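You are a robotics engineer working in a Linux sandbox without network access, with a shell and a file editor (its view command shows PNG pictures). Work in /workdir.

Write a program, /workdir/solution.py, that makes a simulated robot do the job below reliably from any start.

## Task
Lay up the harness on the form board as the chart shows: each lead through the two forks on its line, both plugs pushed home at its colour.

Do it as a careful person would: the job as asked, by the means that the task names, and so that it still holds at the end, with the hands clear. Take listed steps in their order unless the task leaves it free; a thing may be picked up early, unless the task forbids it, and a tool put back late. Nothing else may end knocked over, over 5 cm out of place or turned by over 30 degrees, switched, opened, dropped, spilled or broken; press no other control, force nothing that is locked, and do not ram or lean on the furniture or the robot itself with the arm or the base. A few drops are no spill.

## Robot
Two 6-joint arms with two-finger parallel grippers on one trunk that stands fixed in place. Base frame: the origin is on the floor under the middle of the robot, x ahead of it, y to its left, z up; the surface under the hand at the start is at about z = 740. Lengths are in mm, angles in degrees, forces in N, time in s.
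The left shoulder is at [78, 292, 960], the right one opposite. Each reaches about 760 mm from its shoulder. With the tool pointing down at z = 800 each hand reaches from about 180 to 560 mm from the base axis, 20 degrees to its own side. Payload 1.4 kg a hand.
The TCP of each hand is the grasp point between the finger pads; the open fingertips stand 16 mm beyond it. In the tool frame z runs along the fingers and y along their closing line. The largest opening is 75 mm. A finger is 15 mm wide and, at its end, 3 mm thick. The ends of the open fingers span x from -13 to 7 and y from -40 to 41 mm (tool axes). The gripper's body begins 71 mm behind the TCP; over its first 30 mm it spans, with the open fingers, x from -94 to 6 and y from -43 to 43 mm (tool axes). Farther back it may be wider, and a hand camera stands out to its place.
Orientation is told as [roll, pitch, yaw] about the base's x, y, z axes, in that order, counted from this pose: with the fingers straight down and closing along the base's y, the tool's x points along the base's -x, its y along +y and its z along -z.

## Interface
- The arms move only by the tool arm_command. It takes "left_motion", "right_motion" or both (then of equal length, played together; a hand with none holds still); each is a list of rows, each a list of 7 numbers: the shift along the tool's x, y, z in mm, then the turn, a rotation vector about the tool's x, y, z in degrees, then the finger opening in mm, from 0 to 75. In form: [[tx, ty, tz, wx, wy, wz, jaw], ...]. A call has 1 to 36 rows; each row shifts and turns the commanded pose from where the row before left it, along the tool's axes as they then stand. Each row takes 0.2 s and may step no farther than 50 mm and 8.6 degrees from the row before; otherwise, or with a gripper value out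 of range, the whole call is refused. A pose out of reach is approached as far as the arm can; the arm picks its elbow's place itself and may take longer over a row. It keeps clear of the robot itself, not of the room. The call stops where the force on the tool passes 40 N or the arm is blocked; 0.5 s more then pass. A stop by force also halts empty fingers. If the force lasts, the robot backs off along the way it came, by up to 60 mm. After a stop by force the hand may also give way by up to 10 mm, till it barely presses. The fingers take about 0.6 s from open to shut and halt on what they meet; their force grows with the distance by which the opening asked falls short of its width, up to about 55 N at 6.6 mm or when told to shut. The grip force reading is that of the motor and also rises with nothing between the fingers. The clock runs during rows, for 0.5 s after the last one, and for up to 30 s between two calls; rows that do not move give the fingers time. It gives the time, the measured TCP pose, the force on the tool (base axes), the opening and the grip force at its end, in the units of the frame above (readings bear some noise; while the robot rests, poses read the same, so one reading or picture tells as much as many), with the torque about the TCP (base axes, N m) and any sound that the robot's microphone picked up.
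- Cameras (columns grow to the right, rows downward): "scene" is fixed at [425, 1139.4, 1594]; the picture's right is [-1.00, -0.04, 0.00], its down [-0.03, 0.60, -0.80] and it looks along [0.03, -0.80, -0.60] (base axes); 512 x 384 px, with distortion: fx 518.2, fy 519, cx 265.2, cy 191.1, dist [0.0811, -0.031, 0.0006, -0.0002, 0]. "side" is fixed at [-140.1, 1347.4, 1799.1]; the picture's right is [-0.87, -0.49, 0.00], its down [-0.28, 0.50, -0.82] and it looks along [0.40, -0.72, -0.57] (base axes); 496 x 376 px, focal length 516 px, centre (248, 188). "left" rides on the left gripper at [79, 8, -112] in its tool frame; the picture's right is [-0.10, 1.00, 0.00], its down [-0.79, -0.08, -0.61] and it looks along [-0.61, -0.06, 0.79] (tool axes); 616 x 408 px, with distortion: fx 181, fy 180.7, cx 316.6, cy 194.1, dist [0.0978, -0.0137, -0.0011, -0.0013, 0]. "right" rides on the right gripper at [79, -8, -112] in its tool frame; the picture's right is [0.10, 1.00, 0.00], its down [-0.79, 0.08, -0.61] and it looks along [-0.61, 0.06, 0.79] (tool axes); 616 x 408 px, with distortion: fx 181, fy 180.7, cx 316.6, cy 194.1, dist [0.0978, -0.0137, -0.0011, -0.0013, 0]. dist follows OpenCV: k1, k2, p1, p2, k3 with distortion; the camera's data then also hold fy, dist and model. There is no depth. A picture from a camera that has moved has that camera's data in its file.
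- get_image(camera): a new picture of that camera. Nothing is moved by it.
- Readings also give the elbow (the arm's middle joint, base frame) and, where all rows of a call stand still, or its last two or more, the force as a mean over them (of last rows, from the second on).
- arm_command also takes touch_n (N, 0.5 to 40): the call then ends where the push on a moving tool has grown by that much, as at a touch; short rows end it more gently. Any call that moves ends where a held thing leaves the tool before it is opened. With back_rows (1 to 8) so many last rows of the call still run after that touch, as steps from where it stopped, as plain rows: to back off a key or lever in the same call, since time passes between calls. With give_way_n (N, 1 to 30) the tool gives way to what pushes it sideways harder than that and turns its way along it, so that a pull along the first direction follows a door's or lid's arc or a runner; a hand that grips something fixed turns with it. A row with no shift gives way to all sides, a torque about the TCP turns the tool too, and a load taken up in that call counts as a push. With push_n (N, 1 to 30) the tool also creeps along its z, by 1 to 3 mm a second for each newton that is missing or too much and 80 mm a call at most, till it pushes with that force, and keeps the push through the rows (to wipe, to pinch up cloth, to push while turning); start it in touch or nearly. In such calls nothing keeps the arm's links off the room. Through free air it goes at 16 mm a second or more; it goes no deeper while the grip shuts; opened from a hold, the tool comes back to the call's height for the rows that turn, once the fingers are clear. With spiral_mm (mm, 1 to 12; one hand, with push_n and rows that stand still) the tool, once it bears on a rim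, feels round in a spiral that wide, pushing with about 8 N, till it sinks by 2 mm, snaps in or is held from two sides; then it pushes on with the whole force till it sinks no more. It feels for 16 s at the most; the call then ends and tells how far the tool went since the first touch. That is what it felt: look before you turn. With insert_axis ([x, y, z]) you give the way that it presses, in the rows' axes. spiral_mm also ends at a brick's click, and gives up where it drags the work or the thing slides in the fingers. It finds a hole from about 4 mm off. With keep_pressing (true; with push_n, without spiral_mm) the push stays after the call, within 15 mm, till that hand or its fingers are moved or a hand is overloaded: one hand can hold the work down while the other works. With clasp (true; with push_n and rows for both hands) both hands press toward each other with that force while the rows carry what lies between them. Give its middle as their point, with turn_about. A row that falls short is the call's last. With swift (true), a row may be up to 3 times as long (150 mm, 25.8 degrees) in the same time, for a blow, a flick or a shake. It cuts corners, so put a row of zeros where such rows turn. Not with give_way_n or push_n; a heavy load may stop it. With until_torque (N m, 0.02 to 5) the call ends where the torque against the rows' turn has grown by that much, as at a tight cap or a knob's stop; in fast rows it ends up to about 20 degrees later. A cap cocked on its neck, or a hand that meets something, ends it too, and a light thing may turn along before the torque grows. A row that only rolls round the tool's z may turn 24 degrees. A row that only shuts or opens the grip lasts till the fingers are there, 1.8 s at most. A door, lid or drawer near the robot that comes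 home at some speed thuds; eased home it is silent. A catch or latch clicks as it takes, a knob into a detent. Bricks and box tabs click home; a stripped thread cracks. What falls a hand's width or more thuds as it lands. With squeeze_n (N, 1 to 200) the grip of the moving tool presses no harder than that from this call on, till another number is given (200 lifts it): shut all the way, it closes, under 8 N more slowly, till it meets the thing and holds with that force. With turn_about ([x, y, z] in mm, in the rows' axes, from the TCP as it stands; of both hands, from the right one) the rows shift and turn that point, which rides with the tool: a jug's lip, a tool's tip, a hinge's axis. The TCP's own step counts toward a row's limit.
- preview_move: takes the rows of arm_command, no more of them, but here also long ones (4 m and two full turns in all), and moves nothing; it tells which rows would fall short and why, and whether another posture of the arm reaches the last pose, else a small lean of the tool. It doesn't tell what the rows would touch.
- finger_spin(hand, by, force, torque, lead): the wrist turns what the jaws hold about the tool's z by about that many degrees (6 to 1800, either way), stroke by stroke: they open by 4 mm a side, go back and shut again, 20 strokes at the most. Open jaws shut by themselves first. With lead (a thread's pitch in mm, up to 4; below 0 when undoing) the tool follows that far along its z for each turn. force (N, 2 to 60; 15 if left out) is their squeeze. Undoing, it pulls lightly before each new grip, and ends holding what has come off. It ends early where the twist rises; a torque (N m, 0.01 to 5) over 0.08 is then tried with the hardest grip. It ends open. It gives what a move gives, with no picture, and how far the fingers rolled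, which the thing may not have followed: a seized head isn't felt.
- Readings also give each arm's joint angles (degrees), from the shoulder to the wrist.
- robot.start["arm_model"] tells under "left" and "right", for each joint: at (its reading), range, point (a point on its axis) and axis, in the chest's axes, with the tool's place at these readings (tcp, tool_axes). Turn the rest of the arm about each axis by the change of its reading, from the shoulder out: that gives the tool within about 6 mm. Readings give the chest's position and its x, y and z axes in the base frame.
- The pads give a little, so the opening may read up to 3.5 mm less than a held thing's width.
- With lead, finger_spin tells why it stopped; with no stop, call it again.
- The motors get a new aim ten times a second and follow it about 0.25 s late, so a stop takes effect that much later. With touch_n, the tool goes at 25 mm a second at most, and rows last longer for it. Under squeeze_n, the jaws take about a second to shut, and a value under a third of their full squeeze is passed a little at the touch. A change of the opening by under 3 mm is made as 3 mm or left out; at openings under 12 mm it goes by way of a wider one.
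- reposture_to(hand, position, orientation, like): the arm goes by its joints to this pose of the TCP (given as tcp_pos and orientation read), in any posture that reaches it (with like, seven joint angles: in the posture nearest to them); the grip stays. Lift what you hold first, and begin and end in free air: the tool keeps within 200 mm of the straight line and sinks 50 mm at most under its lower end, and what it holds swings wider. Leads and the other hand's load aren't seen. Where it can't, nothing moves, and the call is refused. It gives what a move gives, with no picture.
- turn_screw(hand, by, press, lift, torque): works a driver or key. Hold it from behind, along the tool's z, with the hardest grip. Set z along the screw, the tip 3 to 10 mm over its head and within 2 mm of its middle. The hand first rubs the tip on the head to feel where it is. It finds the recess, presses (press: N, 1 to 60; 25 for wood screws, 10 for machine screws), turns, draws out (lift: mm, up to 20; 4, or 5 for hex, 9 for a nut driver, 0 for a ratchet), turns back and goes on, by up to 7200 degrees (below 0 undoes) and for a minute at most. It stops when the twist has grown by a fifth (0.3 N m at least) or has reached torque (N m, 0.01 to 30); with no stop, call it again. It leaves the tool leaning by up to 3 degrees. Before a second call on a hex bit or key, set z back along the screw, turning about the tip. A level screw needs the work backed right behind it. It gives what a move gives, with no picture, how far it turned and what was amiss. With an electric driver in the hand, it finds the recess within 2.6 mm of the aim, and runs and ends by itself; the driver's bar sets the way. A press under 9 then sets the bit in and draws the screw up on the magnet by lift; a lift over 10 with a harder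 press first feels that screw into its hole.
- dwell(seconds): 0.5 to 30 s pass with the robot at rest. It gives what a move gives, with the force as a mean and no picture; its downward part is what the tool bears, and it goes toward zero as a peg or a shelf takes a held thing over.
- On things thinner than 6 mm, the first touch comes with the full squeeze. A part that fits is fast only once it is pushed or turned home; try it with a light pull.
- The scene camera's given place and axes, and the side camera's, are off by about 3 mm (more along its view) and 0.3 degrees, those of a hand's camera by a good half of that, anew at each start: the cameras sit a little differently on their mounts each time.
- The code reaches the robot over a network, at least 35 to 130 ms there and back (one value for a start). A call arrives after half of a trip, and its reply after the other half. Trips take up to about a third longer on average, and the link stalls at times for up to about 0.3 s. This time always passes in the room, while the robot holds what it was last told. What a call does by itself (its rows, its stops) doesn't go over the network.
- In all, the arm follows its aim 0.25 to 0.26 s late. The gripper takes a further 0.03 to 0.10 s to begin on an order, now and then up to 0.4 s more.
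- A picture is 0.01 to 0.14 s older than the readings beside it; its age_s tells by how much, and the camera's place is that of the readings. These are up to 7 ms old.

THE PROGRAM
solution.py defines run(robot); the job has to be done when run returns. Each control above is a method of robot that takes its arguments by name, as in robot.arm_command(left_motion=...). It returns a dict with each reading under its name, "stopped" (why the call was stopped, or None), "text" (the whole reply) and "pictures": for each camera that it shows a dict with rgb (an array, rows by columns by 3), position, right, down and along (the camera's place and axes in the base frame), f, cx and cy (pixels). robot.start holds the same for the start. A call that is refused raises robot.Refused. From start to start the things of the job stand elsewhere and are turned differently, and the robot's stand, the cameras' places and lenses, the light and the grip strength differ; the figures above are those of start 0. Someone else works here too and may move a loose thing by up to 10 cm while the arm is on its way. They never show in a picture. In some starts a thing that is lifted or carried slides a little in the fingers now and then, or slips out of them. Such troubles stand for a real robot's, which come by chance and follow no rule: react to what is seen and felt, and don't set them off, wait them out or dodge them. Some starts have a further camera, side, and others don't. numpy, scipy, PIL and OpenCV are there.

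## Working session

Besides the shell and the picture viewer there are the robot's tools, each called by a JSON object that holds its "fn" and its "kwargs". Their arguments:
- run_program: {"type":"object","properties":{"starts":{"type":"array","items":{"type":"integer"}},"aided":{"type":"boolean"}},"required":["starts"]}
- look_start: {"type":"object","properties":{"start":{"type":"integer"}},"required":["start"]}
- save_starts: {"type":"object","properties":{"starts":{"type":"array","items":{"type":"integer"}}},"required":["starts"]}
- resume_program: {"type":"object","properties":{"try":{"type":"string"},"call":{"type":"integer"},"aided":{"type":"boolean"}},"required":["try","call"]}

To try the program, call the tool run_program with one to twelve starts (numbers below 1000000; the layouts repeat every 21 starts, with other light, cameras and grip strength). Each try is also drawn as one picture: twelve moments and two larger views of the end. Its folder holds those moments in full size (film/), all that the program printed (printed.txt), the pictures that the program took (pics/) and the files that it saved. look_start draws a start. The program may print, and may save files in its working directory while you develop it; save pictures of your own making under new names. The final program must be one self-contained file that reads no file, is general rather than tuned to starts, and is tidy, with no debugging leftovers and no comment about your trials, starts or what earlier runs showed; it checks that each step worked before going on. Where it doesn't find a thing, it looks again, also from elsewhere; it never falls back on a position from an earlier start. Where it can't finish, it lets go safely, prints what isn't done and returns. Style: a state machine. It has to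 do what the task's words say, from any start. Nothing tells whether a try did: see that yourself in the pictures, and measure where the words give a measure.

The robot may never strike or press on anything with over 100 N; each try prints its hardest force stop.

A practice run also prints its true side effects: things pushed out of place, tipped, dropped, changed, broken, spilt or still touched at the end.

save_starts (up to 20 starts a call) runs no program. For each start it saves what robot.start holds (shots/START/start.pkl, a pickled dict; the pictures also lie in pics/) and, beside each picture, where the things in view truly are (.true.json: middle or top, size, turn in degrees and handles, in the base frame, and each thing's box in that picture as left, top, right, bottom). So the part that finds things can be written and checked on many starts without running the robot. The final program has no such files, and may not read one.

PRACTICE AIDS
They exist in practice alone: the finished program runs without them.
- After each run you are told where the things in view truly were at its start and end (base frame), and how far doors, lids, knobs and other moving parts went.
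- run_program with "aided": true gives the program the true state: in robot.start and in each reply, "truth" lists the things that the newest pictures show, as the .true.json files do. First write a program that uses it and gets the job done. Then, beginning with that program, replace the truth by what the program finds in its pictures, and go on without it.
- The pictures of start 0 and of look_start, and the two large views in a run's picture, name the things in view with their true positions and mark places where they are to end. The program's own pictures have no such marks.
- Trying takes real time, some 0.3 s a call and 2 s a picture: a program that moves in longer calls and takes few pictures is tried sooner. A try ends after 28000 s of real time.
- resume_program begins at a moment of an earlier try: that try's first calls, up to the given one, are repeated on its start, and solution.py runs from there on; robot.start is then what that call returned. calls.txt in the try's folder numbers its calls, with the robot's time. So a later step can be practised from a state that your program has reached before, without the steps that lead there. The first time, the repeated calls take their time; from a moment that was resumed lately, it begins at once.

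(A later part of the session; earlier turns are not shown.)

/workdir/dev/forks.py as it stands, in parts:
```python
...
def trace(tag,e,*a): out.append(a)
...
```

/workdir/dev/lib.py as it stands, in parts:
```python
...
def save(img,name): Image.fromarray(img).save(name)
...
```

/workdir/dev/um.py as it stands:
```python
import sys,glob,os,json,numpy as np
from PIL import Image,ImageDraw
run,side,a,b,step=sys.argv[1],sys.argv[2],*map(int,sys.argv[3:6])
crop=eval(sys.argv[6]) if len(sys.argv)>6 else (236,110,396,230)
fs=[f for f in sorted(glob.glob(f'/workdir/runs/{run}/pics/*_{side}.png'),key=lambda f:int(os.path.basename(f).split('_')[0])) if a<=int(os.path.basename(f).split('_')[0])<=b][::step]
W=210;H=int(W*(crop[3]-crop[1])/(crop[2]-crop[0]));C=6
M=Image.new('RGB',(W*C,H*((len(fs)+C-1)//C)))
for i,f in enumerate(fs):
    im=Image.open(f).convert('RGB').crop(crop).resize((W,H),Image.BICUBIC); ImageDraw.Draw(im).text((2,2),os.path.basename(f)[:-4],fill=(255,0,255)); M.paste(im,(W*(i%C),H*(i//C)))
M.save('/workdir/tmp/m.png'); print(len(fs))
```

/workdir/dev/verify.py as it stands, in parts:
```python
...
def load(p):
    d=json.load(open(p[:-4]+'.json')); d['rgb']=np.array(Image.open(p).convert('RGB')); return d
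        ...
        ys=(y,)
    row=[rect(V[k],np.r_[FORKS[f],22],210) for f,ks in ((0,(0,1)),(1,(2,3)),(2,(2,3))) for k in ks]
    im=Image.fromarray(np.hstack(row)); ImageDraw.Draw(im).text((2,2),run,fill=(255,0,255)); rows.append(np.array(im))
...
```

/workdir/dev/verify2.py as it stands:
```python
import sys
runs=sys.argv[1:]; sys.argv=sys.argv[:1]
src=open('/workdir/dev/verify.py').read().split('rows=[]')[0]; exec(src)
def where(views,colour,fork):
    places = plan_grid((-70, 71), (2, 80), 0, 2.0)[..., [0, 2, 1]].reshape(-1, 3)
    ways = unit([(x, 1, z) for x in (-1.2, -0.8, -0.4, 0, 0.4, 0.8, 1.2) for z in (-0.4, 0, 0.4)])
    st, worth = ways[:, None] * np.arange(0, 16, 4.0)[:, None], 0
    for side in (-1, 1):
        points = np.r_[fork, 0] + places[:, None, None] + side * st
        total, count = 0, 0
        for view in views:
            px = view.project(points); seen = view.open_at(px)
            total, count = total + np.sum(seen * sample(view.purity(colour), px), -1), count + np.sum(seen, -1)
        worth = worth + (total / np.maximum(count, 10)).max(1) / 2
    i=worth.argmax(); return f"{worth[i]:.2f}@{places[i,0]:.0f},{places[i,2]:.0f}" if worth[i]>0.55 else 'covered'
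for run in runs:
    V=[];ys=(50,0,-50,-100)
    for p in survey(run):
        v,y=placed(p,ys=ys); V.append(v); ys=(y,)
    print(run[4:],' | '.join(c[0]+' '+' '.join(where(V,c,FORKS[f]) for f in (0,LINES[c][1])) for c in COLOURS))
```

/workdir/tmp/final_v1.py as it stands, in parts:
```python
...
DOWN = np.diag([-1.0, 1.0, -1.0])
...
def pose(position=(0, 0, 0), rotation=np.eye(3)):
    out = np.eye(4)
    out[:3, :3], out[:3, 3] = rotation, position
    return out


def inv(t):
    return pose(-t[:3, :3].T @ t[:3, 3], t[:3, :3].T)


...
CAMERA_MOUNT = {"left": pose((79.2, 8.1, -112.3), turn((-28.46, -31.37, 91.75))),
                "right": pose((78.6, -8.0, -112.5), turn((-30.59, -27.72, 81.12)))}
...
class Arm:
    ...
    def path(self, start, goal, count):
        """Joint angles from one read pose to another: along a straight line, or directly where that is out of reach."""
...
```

View /workdir/tmp/m.png

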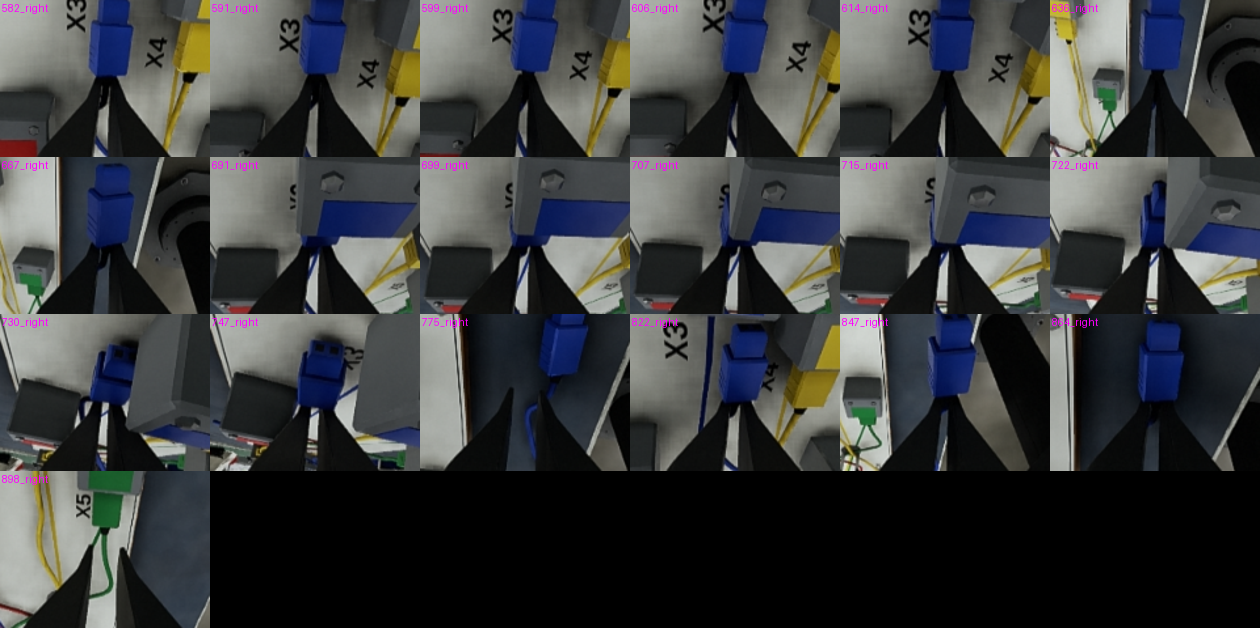

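```bash
cd /workdir; cat > dev/upose.py <<'EOF'
import sys,glob,os,json
exec(open('/workdir/tmp/final_v1.py').read())
np.set_printoptions(precision=0,suppress=True)
run,side,a,b=sys.argv[1],sys.argv[2],*map(int,sys.argv[3:5])
for f in sorted(glob.glob(f'/workdir/runs/{run}/pics/*_{side}.json'),key=lambda f:int(os.path.basename(f).split('_')[0])):
    n=int(os.path.basename(f).split('_')[0])
    if a<=n<=b:
        d=json.load(open(f)); u,_,vt=np.linalg.svd(np.array([d['right'],d['down'],d['along']]).T)
        T=pose(d['position'],u@vt)@inv(CAMERA_MOUNT[side]); print(n,T[:3,3],Rotation.from_matrix(T[:3,:3]@DOWN).as_euler('xyz',degrees=True),end=' | ')
print()
EOF
python3 dev/upose.py 050_start66 right 582 750; echo; python3 dev/upose.py 050_start66 left 513 582; python3 dev/um.py 050_start66 right 655 692 1 "(176,70,456,280)"
```

```text
582 [ 553. -317.  782.] [ 3. 10. 88.] | 584 [ 554. -323.  780.] [ 4. 11. 89.] | 586 [ 556. -324.  779.] [ 4. 11. 89.] | 589 [ 555. -335.  776.] [ 4. 12. 89.] | 591 [ 555. -335.  776.] [ 4. 11. 90.] | 593 [ 555. -336.  780.] [ 5. 11. 90.] | 595 [ 556. -337.  780.] [ 5. 11. 90.] | 597 [ 556. -338.  777.] [ 5. 11. 90.] | 599 [ 558. -324.  778.] [ 4. 10. 90.] | 601 [ 557. -312.  774.] [ 4.  9. 91.] | 602 [ 557. -312.  774.] [ 4.  9. 91.] | 604 [ 549. -318.  767.] [10.  4. 91.] | 606 [ 559. -321.  766.] [ 8.  4. 90.] | 608 [ 558. -322.  767.] [ 8.  4. 92.] | 610 [ 559. -322.  767.] [ 8.  3. 92.] | 612 [ 557. -332.  767.] [ 9.  3. 92.] | 614 [ 556. -324.  769.] [ 9.  2. 92.] | 615 [ 556. -324.  769.] [ 9.  2. 92.] | 629 [ 555. -323.  768.] [ 9.  2. 92.] | 633 [ 547. -328.  980.] [-18.   1.  93.] | 636 [ 379. -377.  973.] [-4.  3. 87.] | 642 [ 377. -379.  770.] [11.  5. 89.] | 658 [ 380. -381.  779.] [-5. -1. 89.] | 664 [ 364. -389.  757.] [-5.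 -1. 90.] | 667 [ 365. -390.  893.] [-5. -1. 90.] | 668 [ 365. -390.  893.] [-5. -1. 90.] | 671 [ 634. -456.  896.] [-44.  -4. 103.] | 689 [ 548. -327.  766.] [10. -0. 87.] | 691 [ 564. -330.  767.] [  5. -28.  87.] | 693 [ 563. -330.  767.] [  5. -28.  87.] | 695 [ 563. -329.  767.] [  5. -28.  87.] | 697 [ 564. -328.  767.] [  6. -28.  86.] | 699 [ 566. -330.  767.] [  5. -28.  87.] | 701 [ 566. -330.  767.] [  4. -28.  88.] | 703 [ 566. -331.  767.] [  4. -29.  89.] | 705 [ 567. -334.  767.] [  4. -29.  88.] | 707 [ 567. -335.  767.] [  3. -30.  89.] | 709 [ 567. -335.  767.] [  3. -30.  90.] | 711 [ 569. -337.  767.] [  2. -31.  90.] | 713 [ 569. -338.  767.] [  2. -32.  91.] | 715 [ 565. -323.  770.] [  3. -33.  90.] | 716 [ 565. -323.  770.] [  3. -33.  90.] | 718 [ 566. -324.  767.] [  3. -33.  91.] | 720 [ 570. -325.  767.] [  2. -33.  92.] | 722 [ 568. -326.  766.] [  0. -34.  95.] | 724 [ 570. -329.  766.] [ -1. -35.  95.] | 726 [ 572. -332.  767.] [ -3. -36.  97.] | 728 [ 571. -334.  767.] [ -5. -37. 101.] | 730 [ 573. -340.  767.] [ -8. -38. 104.] | 732 [ 574. -343.  766.] [ -8. -39. 103.] | 735 [ 575. -324.  770.] [ -9. -41. 104.] | 736 [ 575. -324.  770.] [ -9. -41. 104.] | 747 [ 576. -321.  770.] [ -9. -41. 105.] | 750 [ 558. -313.  970.] [-69. -21. 131.] | 

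518 [478.  98. 787.] [  2.  -0. -89.] | 520 [481. 102. 783.] [  4.   0. -91.] | 523 [483. 107. 785.] [  4.   0. -91.] | 525 [481. 109. 786.] [  3.   0. -91.] | 527 [479. 111. 787.] [  3.  -0. -90.] | 530 [488. 104. 785.] [  4.  -4. -90.] | 532 [484.  96. 786.] [  4.  -3. -90.] | 533 [484.  96. 786.] [  4.  -3. -90.] | 536 [481. 101. 783.] [  4.  -0. -92.] | 538 [481. 105. 781.] [  4.  -0. -91.] | 540 [480. 108. 784.] [  3.  -0. -91.] | 542 [479. 110. 783.] [  3.  -0. -90.] | 544 [455. 133. 783.] [ -4.   3. -89.] | 546 [451. 133. 784.] [ -5.   2. -89.] | 548 [451. 133. 785.] [ -6.   2. -89.] | 550 [452. 133. 785.] [ -6.   1. -89.] | 552 [453. 133. 785.] [ -6.   0. -89.] | 554 [454. 133. 785.] [ -7.  -1. -90.] | 556 [455. 134. 784.] [ -7.  -2. -90.] | 558 [457. 133. 784.] [ -8.  -3. -90.] | 561 [453. 122. 788.] [ -8.  -4. -90.] | 563 [450. 110. 787.] [ -7.  -5. -90.] | 564 [450. 111. 786.] [ -7.  -5. -90.] | 565 [450. 111. 787.] [ -7.  -5. -90.] | 567 [457. 125. 777.] [ -2.  -4. -93.] | 569 [463. 126. 782.] [ -1.  -4. -94.] | 571 [463. 130. 776.] [ -1.  -3. -94.] | 573 [464. 133. 779.] [ -1.  -2. -93.] | 575 [464. 133. 779.] [ -2.  -3. -93.] | 577 [465. 138. 780.] [ -1.  -2. -93.] | 579 [464. 140. 781.] [ -2.  -2. -93.] | 
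7
```

View /workdir/tmp/m.png

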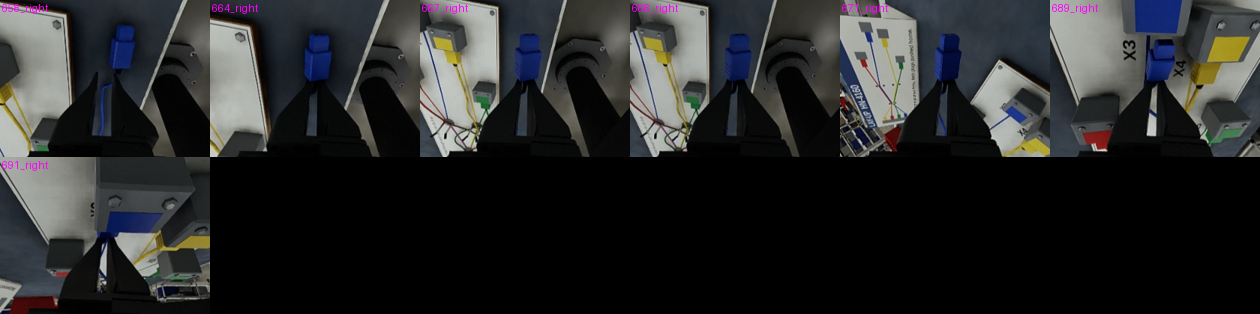

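```bash
cd /workdir; python3 dev/um.py 050_start66 left 505 569 1 "(216,90,416,240)"
```

```text
29
```

View /workdir/tmp/m.png

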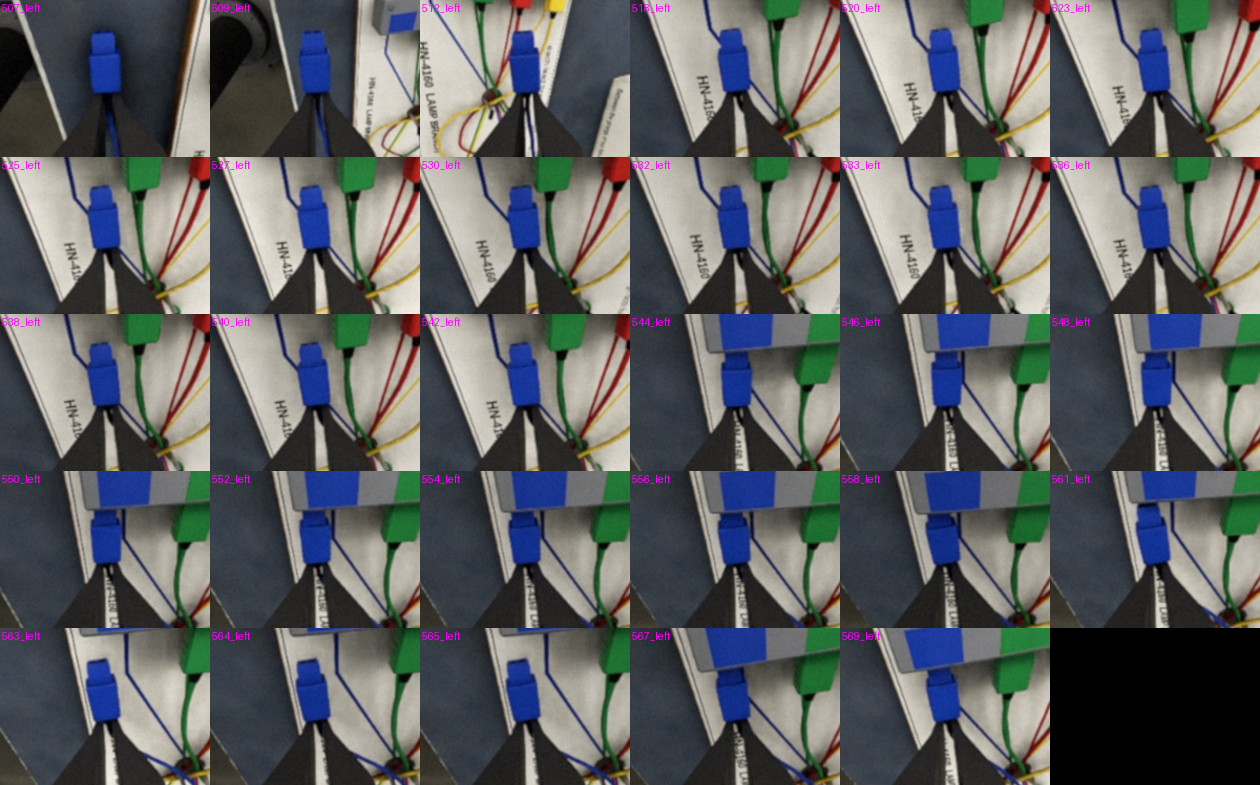

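```bash
cd /workdir; cat > dev/pitch.py <<'EOF'
import glob,re,numpy as np
np.set_printoptions(precision=0,suppress=True)
rows=[]
for f in sorted(glob.glob('/workdir/runs/04[3-9]*/trace.txt')):
    L=open(f).read().split('\n'); state=None; shut={}
    for i,l in enumerate(L):
        w=l.split()
        if len(w)>2 and w[1]=='STATE': state=w[2]
        if len(w)>2 and w[1] in('shut','hold'):
            m=re.search(r'boot \[(.*?)\] \[(.*?)\] w (\S+)',l); r=np.array(m[2].split(),float)
            if w[1]=='shut': shut[w[2]]=r
            elif state=='plug_in':
                out='fail'; n=0
                for k in L[i+1:]:
                    u=k.split()
                    if len(u)>1 and u[1]=='nose': n+=1
                    if len(u)>1 and u[1]=='push' and 'snap' in k: out='ok'; break
                    if len(u)>1 and u[1] in('hold','STATE'): break
                rows.append((f.split('/')[-2],w[0],w[2],r,r-shut.get(w[2],r),out,n,m[1],m[3]))
print(len(rows),sum(r[5]=='ok' for r in rows))
for r in sorted(rows,key=lambda r:-abs(r[3][1]))[:16]: print(*r)
print('fails')
for r in rows:
    if r[5]!='ok': print(*r)
EOF
python3 dev/pitch.py
```

```text
346 306
046_start60 384 bB [ 4. 32.  1.] [ 1. 30. -1.] ok 5  7.6 -0.5  7.3 4.9
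046_start60 698 yA [10. 30. -2.] [-13.  29.  -3.] fail 0  7.4 -0.7 11.9 2.4
047_start39 384 yB [12. 25. -0.] [13. 23.  0.] ok 3 6.5 0.6 6.  5.8
048_start39 428 bB [12. 21. -2.] [12. 20. -2.] fail 0 10.4  0.4  6.4 4.3
048_start28 73 rA [ -1. -21.  -0.] [  1. -12.  -1.] ok 15  2.4 -0.3  9.  6.7
046_start60 667 yA [ 8. 20. -0.] [-14.  20.  -2.] fail 13 10.  -0.1 11.2 5.1
046_start28 322 yB [ -2. -14.   1.] [ -3. -15.   1.] ok 4 2.3 0.6 6.2 6.7
046_start25 165 gA [ 10. -14.  -3.] [  6. -11.  -4.] ok 5  5.7 -0.4  9.8 5.5
049_start122 77 rA [ 10. -13.   1.] [  4. -12.   2.] ok 4  3.5 -0.4  8.3 6.4
044_start22 184 gA [ -1. -12.  -4.] [  1. -10.  -3.] ok 4  3.6 -0.2  8.6 6.0
047_start28 61 rA [  9. -12.   4.] [ 0. -3. -2.] ok 6  3.2 -0.5  9.5 6.6
047_start36 137 gA [ 1. 12. -1.] [ 1.  0. -0.] ok 4  4.4 -0.2  6.9 6.5
044_start22 94 rB [-40.  11.   3.] [-6. -1.  2.] ok 5  4.9  0.1 12.3 6.0
044_start23 77 rB [-35.  11.   0.] [-3.  0.  1.] ok 7  4.5  0.2 13.2 5.9
044_start40 405 bA [  9. -11.  -3.] [ 9. -8. -4.] ok 5  4.8 -0.4  8.4 5.6
046_start35 70 rB [-19.  10.   0.] [ 1. -1.  1.] ok 4 4.3 0.2 9.6 6.7
fails
044_start21 381 yB [-5.  1. -1.] [-1. -1. -0.] fail 9 3.6 0.3 6.4 6.8
044_start22 54 rA [ 5. -3.  1.] [ 1. -2. -0.] fail 11  1.7 -0.4  8.4 7.0
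044_start22 163 gA [-2. -4. -1.] [ 0. -2. -0.] fail 10 2.8 0.2 8.5 6.5
044_start22 426 yB [-8. -0.  1.] [-2. -0. -2.] fail 9 4.4 0.  3.9 6.7
044_start29 252 bB [-19.  -6.   0.] [ 3. -2. -1.] fail 6  3.1  0.1 11.5 6.8
044_start33 272 bB [-17.   2.  -1.] [ 2. -1.  0.] fail 6 3.7 0.1 9.4 6.8
044_start40 382 bA [ 2. -5.  0.] [ 3. -2. -1.] fail 11  3.  -0.3  8.1 6.4
046_start25 142 gA [ 4. -6.  1.] [ 0. -3. -0.] fail 11  1.2 -0.3  9.  6.9
046_start25 480 bB [-6.  3.  1.] [-2.  0.  0.] fail 9  4.  -0.4  7.2 6.9
046_start28 301 yB [0. 1. 1.] [-0.  1.  0.] fail 9 3.6 0.1 6.2 7.0
046_start32 75 rB [-25.   4.   0.] [-1. -1.  1.] fail 11 4.6 0.4 8.8 6.7
046_start32 99 rB [-17. -10.   2.] [  7. -15.   2.] fail 17  6.2 -0.   9.2 2.9
046_start32 137 rB [-17. -10.   2.] [  7. -15.   2.] fail 17  6.2 -0.   9.2 2.6
046_start37 56 rA [ 6. -4.  0.] [ 0. -1.  0.] fail 9  1.7 -0.3  8.3 7.0
046_start37 271 bB [-6.  0. -0.] [-0. -2. -0.] fail 11 2.5 0.3 7.4 6.9
046_start47 315 yB [3. 1. 1.] [-2.  1.  1.] fail 9  5.6 -0.7  6.  5.9
046_start60 304 bA [-2. -4.  0.] [ 1. -2. -0.] fail 15  1.9 -0.3  7.6 7.0
046_start60 353 bB [3. 8. 2.] [ 0.  7. -1.] fail 15  4.4 -0.7  6.9 5.1
046_start60 637 yA [18. -6.  3.] [-5. -6.  1.] fail 14  2.5 -0.7 11.9 6.8
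046_start60 667 yA [ 8. 20. -0.] [-14.  20.  -2.] fail 13 10.  -0.1 11.2 5.1
046_start60 698 yA [10. 30. -2.] [-13.  29.  -3.] fail 0  7.4 -0.7 11.9 2.4
046_start60 1106 yA [24. -0. -0.] [ 1. -3.  4.] fail 13  5.3 -0.3  9.2 6.2
046_start60 1133 yA [21. -1.  0.] [-2. -5.  5.] fail 13  5.1 -0.6  9.4 5.9
046_start60 1160 yA [20.  0. -1.] [-3. -3.  4.] fail 13  4.9 -0.2  9.7 5.9
047_start25 406 bB [-6.  1.  0.] [-1. -2.  0.] fail 11 2.8 0.1 8.6 6.7
047_start26 55 rA [19.  0.  1.] [-2. -1.  1.] fail 11  3.4 -0.3  9.4 6.7
047_start28 519 bA [-1.  0. -0.] [ 0. -0. -1.] fail 11 5.  0.2 9.2 6.0
047_start32 54 rA [ 6. -1.  1.] [ 0. -2. -1.] fail 10  2.5 -0.4  8.1 7.0
047_start36 269 bB [-5. -0. -0.] [-1. -3. -0.] fail 11 2.2 0.3 7.7 6.8
047_start39 355 yB [-1.  1. -0.] [ 0. -1. -0.] fail 14 3.2 0.  6.7 7.0
047_start47 150 gB [5. 0. 1.] [ 0.  0. -5.] fail 9 3.8 0.7 7.3 6.5
047_start47 395 bB [-4.  1. -0.] [-0. -2.  0.] fail 9 3.4 0.2 7.8 6.5
047_start57 252 bB [-5.  2.  0.] [-1.  0.  0.] fail 10 2.6 0.3 8.2 7.0
048_start25 404 bB [-6.  0.  1.] [-2. -2.  0.] fail 10 2.8 0.  8.2 6.7
048_start39 392 bB [ 2. -0. -0.] [ 3. -1. -0.] fail 9 5.6 0.5 6.9 5.8
048_start39 411 bB [ 9.  6. -1.] [ 9.  4. -0.] fail 8 8.3 0.4 6.9 5.4
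048_start39 428 bB [12. 21. -2.] [12. 20. -2.] fail 0 10.4  0.4  6.4 4.3
049_start105 138 rA [7. 0. 1.] [ 0. -1. -0.] fail 10  2.4 -0.4  7.7 7.0
049_start110 382 bB [-4.  0. -0.] [0. 0. 0.] fail 9 3.8 0.3 7.3 6.5
049_start122 56 rA [ 7. -2. -0.] [ 1. -2.  0.] fail 10  2.  -0.3  8.  6.7
```

{"fn": "run_program", "kwargs": {"starts": [74,75,76,77,78,79,80,81,82,83,84,85]}}

```text
start 74: the program ran to its end; ended at 440 s after 307 calls; force stops 0; side effects: none; picture: runs/051_start74/film.png
truly, at the start (base frame, mm): red lead middle [384.0, 182.0, 743.0]; red plug middle [415.0, 425.0, 747.0], turned -7.0 degrees; red plug middle [353.0, -61.0, 747.0], turned 173.0 degrees; blue lead middle [750.0, -56.0, 743.0]; blue plug middle [773.0, 244.0, 747.0], turned 12.0 degrees; blue plug middle [729.0, -361.0, 747.0], turned 175.0 degrees; yellow lead middle [678.0, 117.0, 743.0]; yellow plug middle [667.0, 414.0, 747.0], turned 2.0 degrees; yellow plug middle [689.0, -180.0, 747.0], turned -178.0 degrees; green lead middle [403.0, -213.0, 743.0]; green plug middle [383.0, 21.0, 747.0], turned 5.0 degrees; green plug middle [423.0, -448.0, 747.0], turned -175.0 degrees
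truly, at the end (base frame, mm): red lead middle [543.0, 46.0, 760.0]; red plug middle [552.0, 258.0, 772.0], turned 0.0 degrees; red plug middle [608.0, -158.0, 773.0], turned -180.0 degrees; blue lead middle [750.0, -56.0, 743.0]; blue plug middle [773.0, 244.0, 747.0], turned 12.0 degrees; blue plug middle [729.0, -361.0, 747.0], turned 175.0 degrees; yellow lead middle [504.0, 6.0, 767.0]; yellow plug middle [596.0, 258.0, 773.0], turned 0.0 degrees; yellow plug middle [504.0, -248.0, 772.0], turned 180.0 degrees; green lead middle [504.0, 40.0, 763.0]; green plug middle [508.0, 258.0, 772.0], turned 0.0 degrees; green plug middle [452.0, -138.0, 772.0], turned -180.0 degrees
Not done: the blue lead, which is caught in the chart.

start 75: the program ran to its end; ended at 569 s after 420 calls; force stops 0; side effects: none; picture: runs/051_start75/film.png
truly, at the start (base frame, mm): red lead middle [368.0, 247.0, 743.0]; red plug middle [381.0, 492.0, 747.0], turned -3.0 degrees; red plug middle [355.0, 2.0, 747.0], turned 177.0 degrees; blue lead middle [653.0, -138.0, 743.0]; blue plug middle [676.0, 169.0, 747.0], turned -4.0 degrees; blue plug middle [631.0, -444.0, 747.0], turned 176.0 degrees; yellow lead middle [722.0, 164.0, 743.0]; yellow plug middle [699.0, 460.0, 747.0], turned 5.0 degrees; yellow plug middle [746.0, -132.0, 747.0], turned -175.0 degrees; green lead middle [375.0, -149.0, 743.0]; green plug middle [391.0, 86.0, 747.0], turned -4.0 degrees; green plug middle [359.0, -384.0, 747.0], turned 176.0 degrees
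truly, at the end (base frame, mm): red lead middle [544.0, 45.0, 760.0]; red plug middle [552.0, 258.0, 772.0], turned 0.0 degrees; red plug middle [608.0, -158.0, 772.0], turned -180.0 degrees; blue lead middle [535.0, 0.0, 762.0]; blue plug middle [464.0, 258.0, 772.0], turned 0.0 degrees; blue plug middle [558.0, -268.0, 773.0], turned -180.0 degrees; yellow lead middle [512.0, 20.0, 763.0]; yellow plug middle [596.0, 258.0, 772.0], turned 0.0 degrees; yellow plug middle [504.0, -248.0, 772.0], turned -180.0 degrees; green lead middle [503.0, 40.0, 761.0]; green plug middle [508.0, 258.0, 772.0], turned 0.0 degrees; green plug middle [452.0, -138.0, 772.0], turned -180.0 degrees

start 76: the program ran to its end; ended at 707 s after 449 calls; force stops 1, the hardest at 40 N; side effects: none; picture: runs/051_start76/film.png
truly, at the start (base frame, mm): red lead middle [384.0, 209.0, 743.0]; red plug middle [402.0, 454.0, 747.0], turned -4.0 degrees; red plug middle [365.0, -35.0, 747.0], turned 176.0 degrees; blue lead middle [745.0, -48.0, 743.0]; blue plug middle [758.0, 259.0, 747.0], turned -2.0 degrees; blue plug middle [732.0, -355.0, 747.0], turned 178.0 degrees; yellow lead middle [671.0, 187.0, 743.0]; yellow plug middle [618.0, 479.0, 747.0], turned 10.0 degrees; yellow plug middle [724.0, -106.0, 747.0], turned -170.0 degrees; green lead middle [404.0, -180.0, 743.0]; green plug middle [398.0, 55.0, 747.0], turned 2.0 degrees; green plug middle [411.0, -415.0, 747.0], turned -178.0 degrees
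truly, at the end (base frame, mm): red lead middle [543.0, 45.0, 760.0]; red plug middle [552.0, 257.0, 771.0], turned -1.0 degrees; red plug middle [608.0, -158.0, 772.0], turned -180.0 degrees; blue lead middle [533.0, -2.0, 763.0]; blue plug middle [464.0, 258.0, 772.0], turned 0.0 degrees; blue plug middle [558.0, -268.0, 772.0], turned 180.0 degrees; yellow lead middle [509.0, 19.0, 762.0]; yellow plug middle [596.0, 258.0, 772.0], turned 0.0 degrees; yellow plug middle [504.0, -248.0, 772.0], turned 180.0 degrees; green lead middle [503.0, 40.0, 761.0]; green plug middle [508.0, 258.0, 772.0], turned 0.0 degrees; green plug middle [452.0, -138.0, 772.0], turned -180.0 degrees

start 77: the program ran to its end; ended at 464 s after 323 calls; force stops 0; side effects: none; picture: runs/051_start77/film.png
truly, at the start (base frame, mm): red lead middle [375.0, 175.0, 743.0]; red plug middle [388.0, 419.0, 747.0], turned -3.0 degrees; red plug middle [362.0, -70.0, 747.0], turned 177.0 degrees; blue lead middle [659.0, -89.0, 743.0]; blue plug middle [666.0, 218.0, 747.0], turned -1.0 degrees; blue plug middle [652.0, -397.0, 747.0], turned 179.0 degrees; yellow lead middle [777.0, 43.0, 743.0]; yellow plug middle [788.0, 338.0, 747.0], turned -2.0 degrees; yellow plug middle [768.0, -250.0, 748.0], turned 166.0 degrees; green lead middle [387.0, -238.0, 743.0]; green plug middle [386.0, -3.0, 747.0], turned 0.0 degrees; green plug middle [389.0, -473.0, 747.0], turned -180.0 degrees
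truly, at the end (base frame, mm): red lead middle [544.0, 45.0, 760.0]; red plug middle [552.0, 258.0, 772.0], turned 0.0 degrees; red plug middle [608.0, -158.0, 772.0], turned 180.0 degrees; blue lead middle [546.0, 10.0, 763.0]; blue plug middle [464.0, 258.0, 772.0], turned 0.0 degrees; blue plug middle [558.0, -268.0, 773.0], turned 180.0 degrees; yellow lead middle [777.0, 43.0, 743.0]; yellow plug middle [788.0, 338.0, 747.0], turned -2.0 degrees; yellow plug middle [768.0, -250.0, 748.0], turned 166.0 degrees; green lead middle [504.0, 40.0, 763.0]; green plug middle [508.0, 258.0, 772.0], turned 0.0 degrees; green plug middle [452.0, -138.0, 772.0], turned -180.0 degrees
Not done: the yellow lead, which is caught in the chart.

start 78: the program ran to its end; ended at 586 s after 424 calls; force stops 0; side effects: none; picture: runs/051_start78/film.png
truly, at the start (base frame, mm): red lead middle [376.0, 136.0, 743.0]; red plug middle [399.0, 380.0, 747.0], turned -5.0 degrees; red plug middle [353.0, -108.0, 747.0], turned 175.0 degrees; blue lead middle [654.0, -267.0, 743.0]; blue plug middle [677.0, 39.0, 747.0], turned -4.0 degrees; blue plug middle [632.0, -574.0, 747.0], turned 176.0 degrees; yellow lead middle [720.0, 21.0, 743.0]; yellow plug middle [714.0, 318.0, 747.0], turned 1.0 degrees; yellow plug middle [725.0, -276.0, 747.0], turned -179.0 degrees; green lead middle [412.0, -276.0, 743.0]; green plug middle [397.0, -41.0, 747.0], turned 4.0 degrees; green plug middle [428.0, -511.0, 747.0], turned -176.0 degrees
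truly, at the end (base frame, mm): red lead middle [543.0, -55.0, 760.0]; red plug middle [552.0, 158.0, 772.0], turned 0.0 degrees; red plug middle [608.0, -258.0, 772.0], turned -179.0 degrees; blue lead middle [538.0, -97.0, 762.0]; blue plug middle [464.0, 158.0, 772.0], turned 0.0 degrees; blue plug middle [558.0, -368.0, 773.0], turned -180.0 degrees; yellow lead middle [504.0, -99.0, 769.0]; yellow plug middle [596.0, 158.0, 772.0], turned -1.0 degrees; yellow plug middle [504.0, -348.0, 772.0], turned -180.0 degrees; green lead middle [503.0, -60.0, 762.0]; green plug middle [508.0, 158.0, 772.0], turned 1.0 degrees; green plug middle [452.0, -238.0, 772.0], turned -180.0 degrees

start 79: the program ran to its end; ended at 628 s after 459 calls; force stops 0; side effects: none; picture: runs/051_start79/film.png
truly, at the start (base frame, mm): red lead middle [374.0, 106.0, 743.0]; red plug middle [399.0, 350.0, 747.0], turned -5.0 degrees; red plug middle [355.0, -138.0, 747.0], turned 176.0 degrees; blue lead middle [702.0, -36.0, 743.0]; blue plug middle [728.0, 271.0, 747.0], turned -5.0 degrees; blue plug middle [677.0, -342.0, 747.0], turned 175.0 degrees; yellow lead middle [745.0, 142.0, 743.0]; yellow plug middle [757.0, 439.0, 747.0], turned -2.0 degrees; yellow plug middle [734.0, -155.0, 747.0], turned 178.0 degrees; green lead middle [394.0, -198.0, 743.0]; green plug middle [387.0, 37.0, 747.0], turned 0.0 degrees; green plug middle [404.0, -433.0, 747.0], turned -177.0 degrees
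truly, at the end (base frame, mm): red lead middle [544.0, 45.0, 760.0]; red plug middle [552.0, 258.0, 772.0], turned 1.0 degrees; red plug middle [608.0, -158.0, 773.0], turned 180.0 degrees; blue lead middle [546.0, 9.0, 763.0]; blue plug middle [464.0, 258.0, 772.0], turned 0.0 degrees; blue plug middle [557.0, -267.0, 773.0], turned -179.0 degrees; yellow lead middle [512.0, 20.0, 766.0]; yellow plug middle [596.0, 257.0, 773.0], turned 0.0 degrees; yellow plug middle [504.0, -248.0, 772.0], turned 180.0 degrees; green lead middle [509.0, 51.0, 762.0]; green plug middle [508.0, 258.0, 772.0], turned 0.0 degrees; green plug middle [452.0, -138.0, 772.0], turned -179.0 degrees

start 80: the program ran to its end; ended at 617 s after 429 calls; force stops 0; side effects: none; picture: runs/051_start80/film.png
truly, at the start (base frame, mm): red lead middle [353.0, 167.0, 743.0]; red plug middle [357.0, 412.0, 747.0], turned -1.0 degrees; red plug middle [349.0, -78.0, 747.0], turned 179.0 degrees; blue lead middle [757.0, -38.0, 743.0]; blue plug middle [795.0, 267.0, 747.0], turned -7.0 degrees; blue plug middle [719.0, -343.0, 747.0], turned 173.0 degrees; yellow lead middle [705.0, 202.0, 743.0]; yellow plug middle [696.0, 499.0, 747.0], turned 2.0 degrees; yellow plug middle [714.0, -95.0, 747.0], turned -178.0 degrees; green lead middle [391.0, -127.0, 743.0]; green plug middle [386.0, 108.0, 747.0], turned 1.0 degrees; green plug middle [396.0, -362.0, 747.0], turned -179.0 degrees
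truly, at the end (base frame, mm): red lead middle [544.0, 95.0, 760.0]; red plug middle [552.0, 308.0, 772.0], turned 0.0 degrees; red plug middle [608.0, -108.0, 772.0], turned 179.0 degrees; blue lead middle [546.0, 58.0, 765.0]; blue plug middle [464.0, 308.0, 772.0], turned 0.0 degrees; blue plug middle [558.0, -218.0, 773.0], turned 180.0 degrees; yellow lead middle [506.0, 54.0, 766.0]; yellow plug middle [596.0, 308.0, 772.0], turned 1.0 degrees; yellow plug middle [504.0, -198.0, 772.0], turned 180.0 degrees; green lead middle [508.0, 101.0, 762.0]; green plug middle [508.0, 308.0, 772.0], turned 0.0 degrees; green plug middle [452.0, -88.0, 772.0], turned -180.0 degrees

start 81: the program ran to its end; ended at 687 s after 477 calls; force stops 0; side effects: none; picture: runs/051_start81/film.png
truly, at the start (base frame, mm): red lead middle [363.0, -11.0, 743.0]; red plug middle [378.0, 234.0, 747.0], turned -3.0 degrees; red plug middle [349.0, -255.0, 747.0], turned 177.0 degrees; blue lead middle [650.0, -308.0, 743.0]; blue plug middle [651.0, -1.0, 747.0], turned 4.0 degrees; blue plug middle [630.0, -614.0, 747.0], turned 175.0 degrees; yellow lead middle [670.0, 109.0, 743.0]; yellow plug middle [633.0, 404.0, 747.0], turned 7.0 degrees; yellow plug middle [705.0, -186.0, 747.0], turned -173.0 degrees; green lead middle [407.0, -278.0, 743.0]; green plug middle [388.0, -43.0, 747.0], turned 5.0 degrees; green plug middle [427.0, -512.0, 747.0], turned -175.0 degrees
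truly, at the end (base frame, mm): red lead middle [544.0, -54.0, 760.0]; red plug middle [552.0, 157.0, 772.0], turned 1.0 degrees; red plug middle [608.0, -258.0, 773.0], turned 180.0 degrees; blue lead middle [523.0, -108.0, 762.0]; blue plug middle [558.0, -368.0, 772.0], turned -180.0 degrees; blue plug middle [464.0, 158.0, 772.0], turned 0.0 degrees; yellow lead middle [507.0, -95.0, 766.0]; yellow plug middle [596.0, 158.0, 772.0], turned 1.0 degrees; yellow plug middle [504.0, -348.0, 772.0], turned -180.0 degrees; green lead middle [508.0, -49.0, 762.0]; green plug middle [508.0, 158.0, 772.0], turned 0.0 degrees; green plug middle [452.0, -238.0, 772.0], turned -180.0 degrees

start 82: the program ran to its end; ended at 621 s after 451 calls; force stops 0; side effects: none; picture: runs/051_start82/film.png
truly, at the start (base frame, mm): red lead middle [359.0, 238.0, 743.0]; red plug middle [361.0, 483.0, 747.0], turned -1.0 degrees; red plug middle [356.0, -7.0, 747.0], turned 179.0 degrees; blue lead middle [681.0, -125.0, 743.0]; blue plug middle [649.0, 181.0, 747.0], turned 7.0 degrees; blue plug middle [705.0, -431.0, 747.0], turned -176.0 degrees; yellow lead middle [682.0, 47.0, 744.0]; yellow plug middle [669.0, 344.0, 747.0], turned 2.0 degrees; yellow plug middle [686.0, -249.0, 750.0], turned -179.0 degrees; green lead middle [388.0, -148.0, 743.0]; green plug middle [384.0, 88.0, 747.0], turned 1.0 degrees; green plug middle [392.0, -383.0, 747.0], turned -179.0 degrees
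truly, at the end (base frame, mm): red lead middle [544.0, 46.0, 760.0]; red plug middle [553.0, 257.0, 771.0], turned 3.0 degrees; red plug middle [608.0, -158.0, 773.0], turned 180.0 degrees; blue lead middle [530.0, -3.0, 764.0]; blue plug middle [464.0, 258.0, 772.0], turned 0.0 degrees; blue plug middle [558.0, -268.0, 773.0], turned 180.0 degrees; yellow lead middle [508.0, 9.0, 763.0]; yellow plug middle [597.0, 257.0, 773.0], turned 2.0 degrees; yellow plug middle [504.0, -248.0, 772.0], turned -180.0 degrees; green lead middle [497.0, 42.0, 762.0]; green plug middle [508.0, 258.0, 772.0], turned 0.0 degrees; green plug middle [452.0, -138.0, 772.0], turned -179.0 degrees

start 83: the program ran to its end; ended at 664 s after 458 calls; force stops 2, the hardest at 40 N; side effects: none; picture: runs/051_start83/film.png
truly, at the start (base frame, mm): red lead middle [402.0, 231.0, 743.0]; red plug middle [439.0, 474.0, 747.0], turned -11.0 degrees; red plug middle [371.0, -12.0, 747.0], turned 173.0 degrees; blue lead middle [726.0, -62.0, 743.0]; blue plug middle [770.0, 243.0, 747.0], turned -8.0 degrees; blue plug middle [681.0, -366.0, 747.0], turned 172.0 degrees; yellow lead middle [782.0, 76.0, 743.0]; yellow plug middle [799.0, 373.0, 747.0], turned -3.0 degrees; yellow plug middle [765.0, -220.0, 747.0], turned 177.0 degrees; green lead middle [389.0, -139.0, 743.0]; green plug middle [382.0, 97.0, 752.0], turned 3.0 degrees; green plug middle [395.0, -374.0, 747.0], turned -179.0 degrees
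truly, at the end (base frame, mm): red lead middle [543.0, 95.0, 762.0]; red plug middle [552.0, 308.0, 772.0], turned 0.0 degrees; red plug middle [608.0, -108.0, 772.0], turned -179.0 degrees; blue lead middle [534.0, 50.0, 762.0]; blue plug middle [464.0, 308.0, 772.0], turned 0.0 degrees; blue plug middle [557.0, -217.0, 773.0], turned -178.0 degrees; yellow lead middle [509.0, 69.0, 764.0]; yellow plug middle [596.0, 308.0, 772.0], turned 0.0 degrees; yellow plug middle [504.0, -198.0, 772.0], turned -180.0 degrees; green lead middle [508.0, 101.0, 760.0]; green plug middle [508.0, 308.0, 772.0], turned 0.0 degrees; green plug middle [452.0, -88.0, 772.0], turned -179.0 degrees

start 84: the program ran to its end; ended at 726 s after 489 calls; force stops 0; side effects: none; picture: runs/051_start84/film.png
truly, at the start (base frame, mm): red lead middle [383.0, 181.0, 743.0]; red plug middle [416.0, 424.0, 747.0], turned -8.0 degrees; red plug middle [350.0, -61.0, 747.0], turned 172.0 degrees; blue lead middle [689.0, -54.0, 743.0]; blue plug middle [744.0, 248.0, 747.0], turned -9.0 degrees; blue plug middle [648.0, -358.0, 747.0], turned 170.0 degrees; yellow lead middle [694.0, 65.0, 743.0]; yellow plug middle [697.0, 355.0, 747.0], turned -10.0 degrees; yellow plug middle [715.0, -224.0, 747.0], turned 167.0 degrees; green lead middle [379.0, -75.0, 743.0]; green plug middle [396.0, 160.0, 747.0], turned -4.0 degrees; green plug middle [361.0, -309.0, 747.0], turned 176.0 degrees
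truly, at the end (base frame, mm): red lead middle [561.0, 90.0, 761.0]; red plug middle [552.0, 308.0, 772.0], turned 0.0 degrees; red plug middle [609.0, -107.0, 771.0], turned 178.0 degrees; blue lead middle [540.0, 54.0, 761.0]; blue plug middle [464.0, 308.0, 772.0], turned 0.0 degrees; blue plug middle [557.0, -218.0, 772.0], turned -178.0 degrees; yellow lead middle [512.0, 70.0, 764.0]; yellow plug middle [596.0, 308.0, 772.0], turned 0.0 degrees; yellow plug middle [504.0, -198.0, 772.0], turned -180.0 degrees; green lead middle [503.0, 90.0, 761.0]; green plug middle [508.0, 308.0, 772.0], turned 1.0 degrees; green plug middle [452.0, -88.0, 772.0], turned -180.0 degrees

start 85: the program ran to its end; ended at 1168 s after 810 calls; force stops 1, the hardest at 40 N; side effects: none; picture: runs/051_start85/film.png
truly, at the start (base frame, mm): red lead middle [360.0, 209.0, 743.0]; red plug middle [366.0, 454.0, 747.0], turned -1.0 degrees; red plug middle [354.0, -36.0, 747.0], turned 179.0 degrees; blue lead middle [660.0, -74.0, 743.0]; blue plug middle [661.0, 233.0, 747.0], turned 0.0 degrees; blue plug middle [658.0, -381.0, 747.0], turned 180.0 degrees; yellow lead middle [749.0, 187.0, 743.0]; yellow plug middle [784.0, 482.0, 747.0], turned -7.0 degrees; yellow plug middle [713.0, -108.0, 747.0], turned 173.0 degrees; green lead middle [393.0, -187.0, 743.0]; green plug middle [384.0, 48.0, 747.0], turned 2.0 degrees; green plug middle [402.0, -423.0, 747.0], turned -178.0 degrees
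truly, at the end (base frame, mm): red lead middle [543.0, 95.0, 760.0]; red plug middle [552.0, 308.0, 772.0], turned 0.0 degrees; red plug middle [607.0, -107.0, 772.0], turned -177.0 degrees; blue lead middle [538.0, 53.0, 762.0]; blue plug middle [464.0, 308.0, 772.0], turned 0.0 degrees; blue plug middle [557.0, -217.0, 773.0], turned -178.0 degrees; yellow lead middle [513.0, 70.0, 766.0]; yellow plug middle [596.0, 308.0, 771.0], turned 0.0 degrees; yellow plug middle [504.0, -198.0, 773.0], turned 180.0 degrees; green lead middle [503.0, 90.0, 762.0]; green plug middle [508.0, 308.0, 772.0], turned 0.0 degrees; green plug middle [452.0, -88.0, 772.0], turned -179.0 degrees
```

```bash
cd /workdir; R="051_start75 051_start76 051_start78 051_start79 051_start80 051_start81 051_start82 051_start83 051_start84 051_start85"; python3 dev/verify2.py $R; sed -i 's/,210) for/,int(os.environ.get("W",210))) for/' dev/verify.py; W=150 python3 dev/verify.py $R; python3 - <<'EOF'
from PIL import Image
im=Image.open('/workdir/tmp/v.png'); w,h=im.size
M=Image.new('RGB',(2*w+10,h//2)); M.paste(im.crop((0,0,w,h//2)),(0,0)); M.paste(im.crop((0,h//2,w,h)),(w+10,0)); M.save('/workdir/tmp/v.png')
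EOF
```

```text
start75 r covered 0.92@-6,2 | g covered 0.88@4,2 | b covered 0.99@8,6 | y 0.77@6,6 1.00@-8,2
start76 r covered 0.90@-6,2 | g covered 0.88@4,2 | b 0.75@-2,12 0.97@8,6 | y 0.60@2,2 1.00@-10,2
start78 r covered 0.66@-6,2 | g 0.55@-6,14 0.67@6,2 | b 0.57@-2,2 0.70@14,2 | y 0.80@2,26 0.67@-2,4
start79 r covered 0.94@-6,2 | g covered 0.94@6,6 | b covered 0.99@10,6 | y 0.77@4,6 1.00@-6,14
start80 r covered 0.94@-6,2 | g covered 0.78@6,2 | b 0.74@0,12 1.00@10,6 | y 0.69@6,12 1.00@-4,18
start81 r covered 0.86@-2,10 | g covered 0.77@-22,40 | b 0.70@-6,12 0.85@-4,4 | y 0.80@0,30 0.99@-2,18
start82 r covered 0.82@-6,2 | g covered 0.88@4,2 | b 0.72@0,8 0.91@0,4 | y 0.59@-2,18 1.00@-6,6
start83 r covered 0.90@-8,2 | g covered 0.96@8,2 | b covered 0.97@8,4 | y 0.78@6,8 1.00@-10,8
start84 r covered 0.80@-6,2 | g covered 0.82@4,2 | b covered 1.00@10,4 | y 0.75@2,8 1.00@-10,4
start85 r covered 0.89@-6,2 | g covered 0.71@6,8 | b 0.59@4,12 1.00@8,6 | y 0.80@-6,20 1.00@-8,10
```

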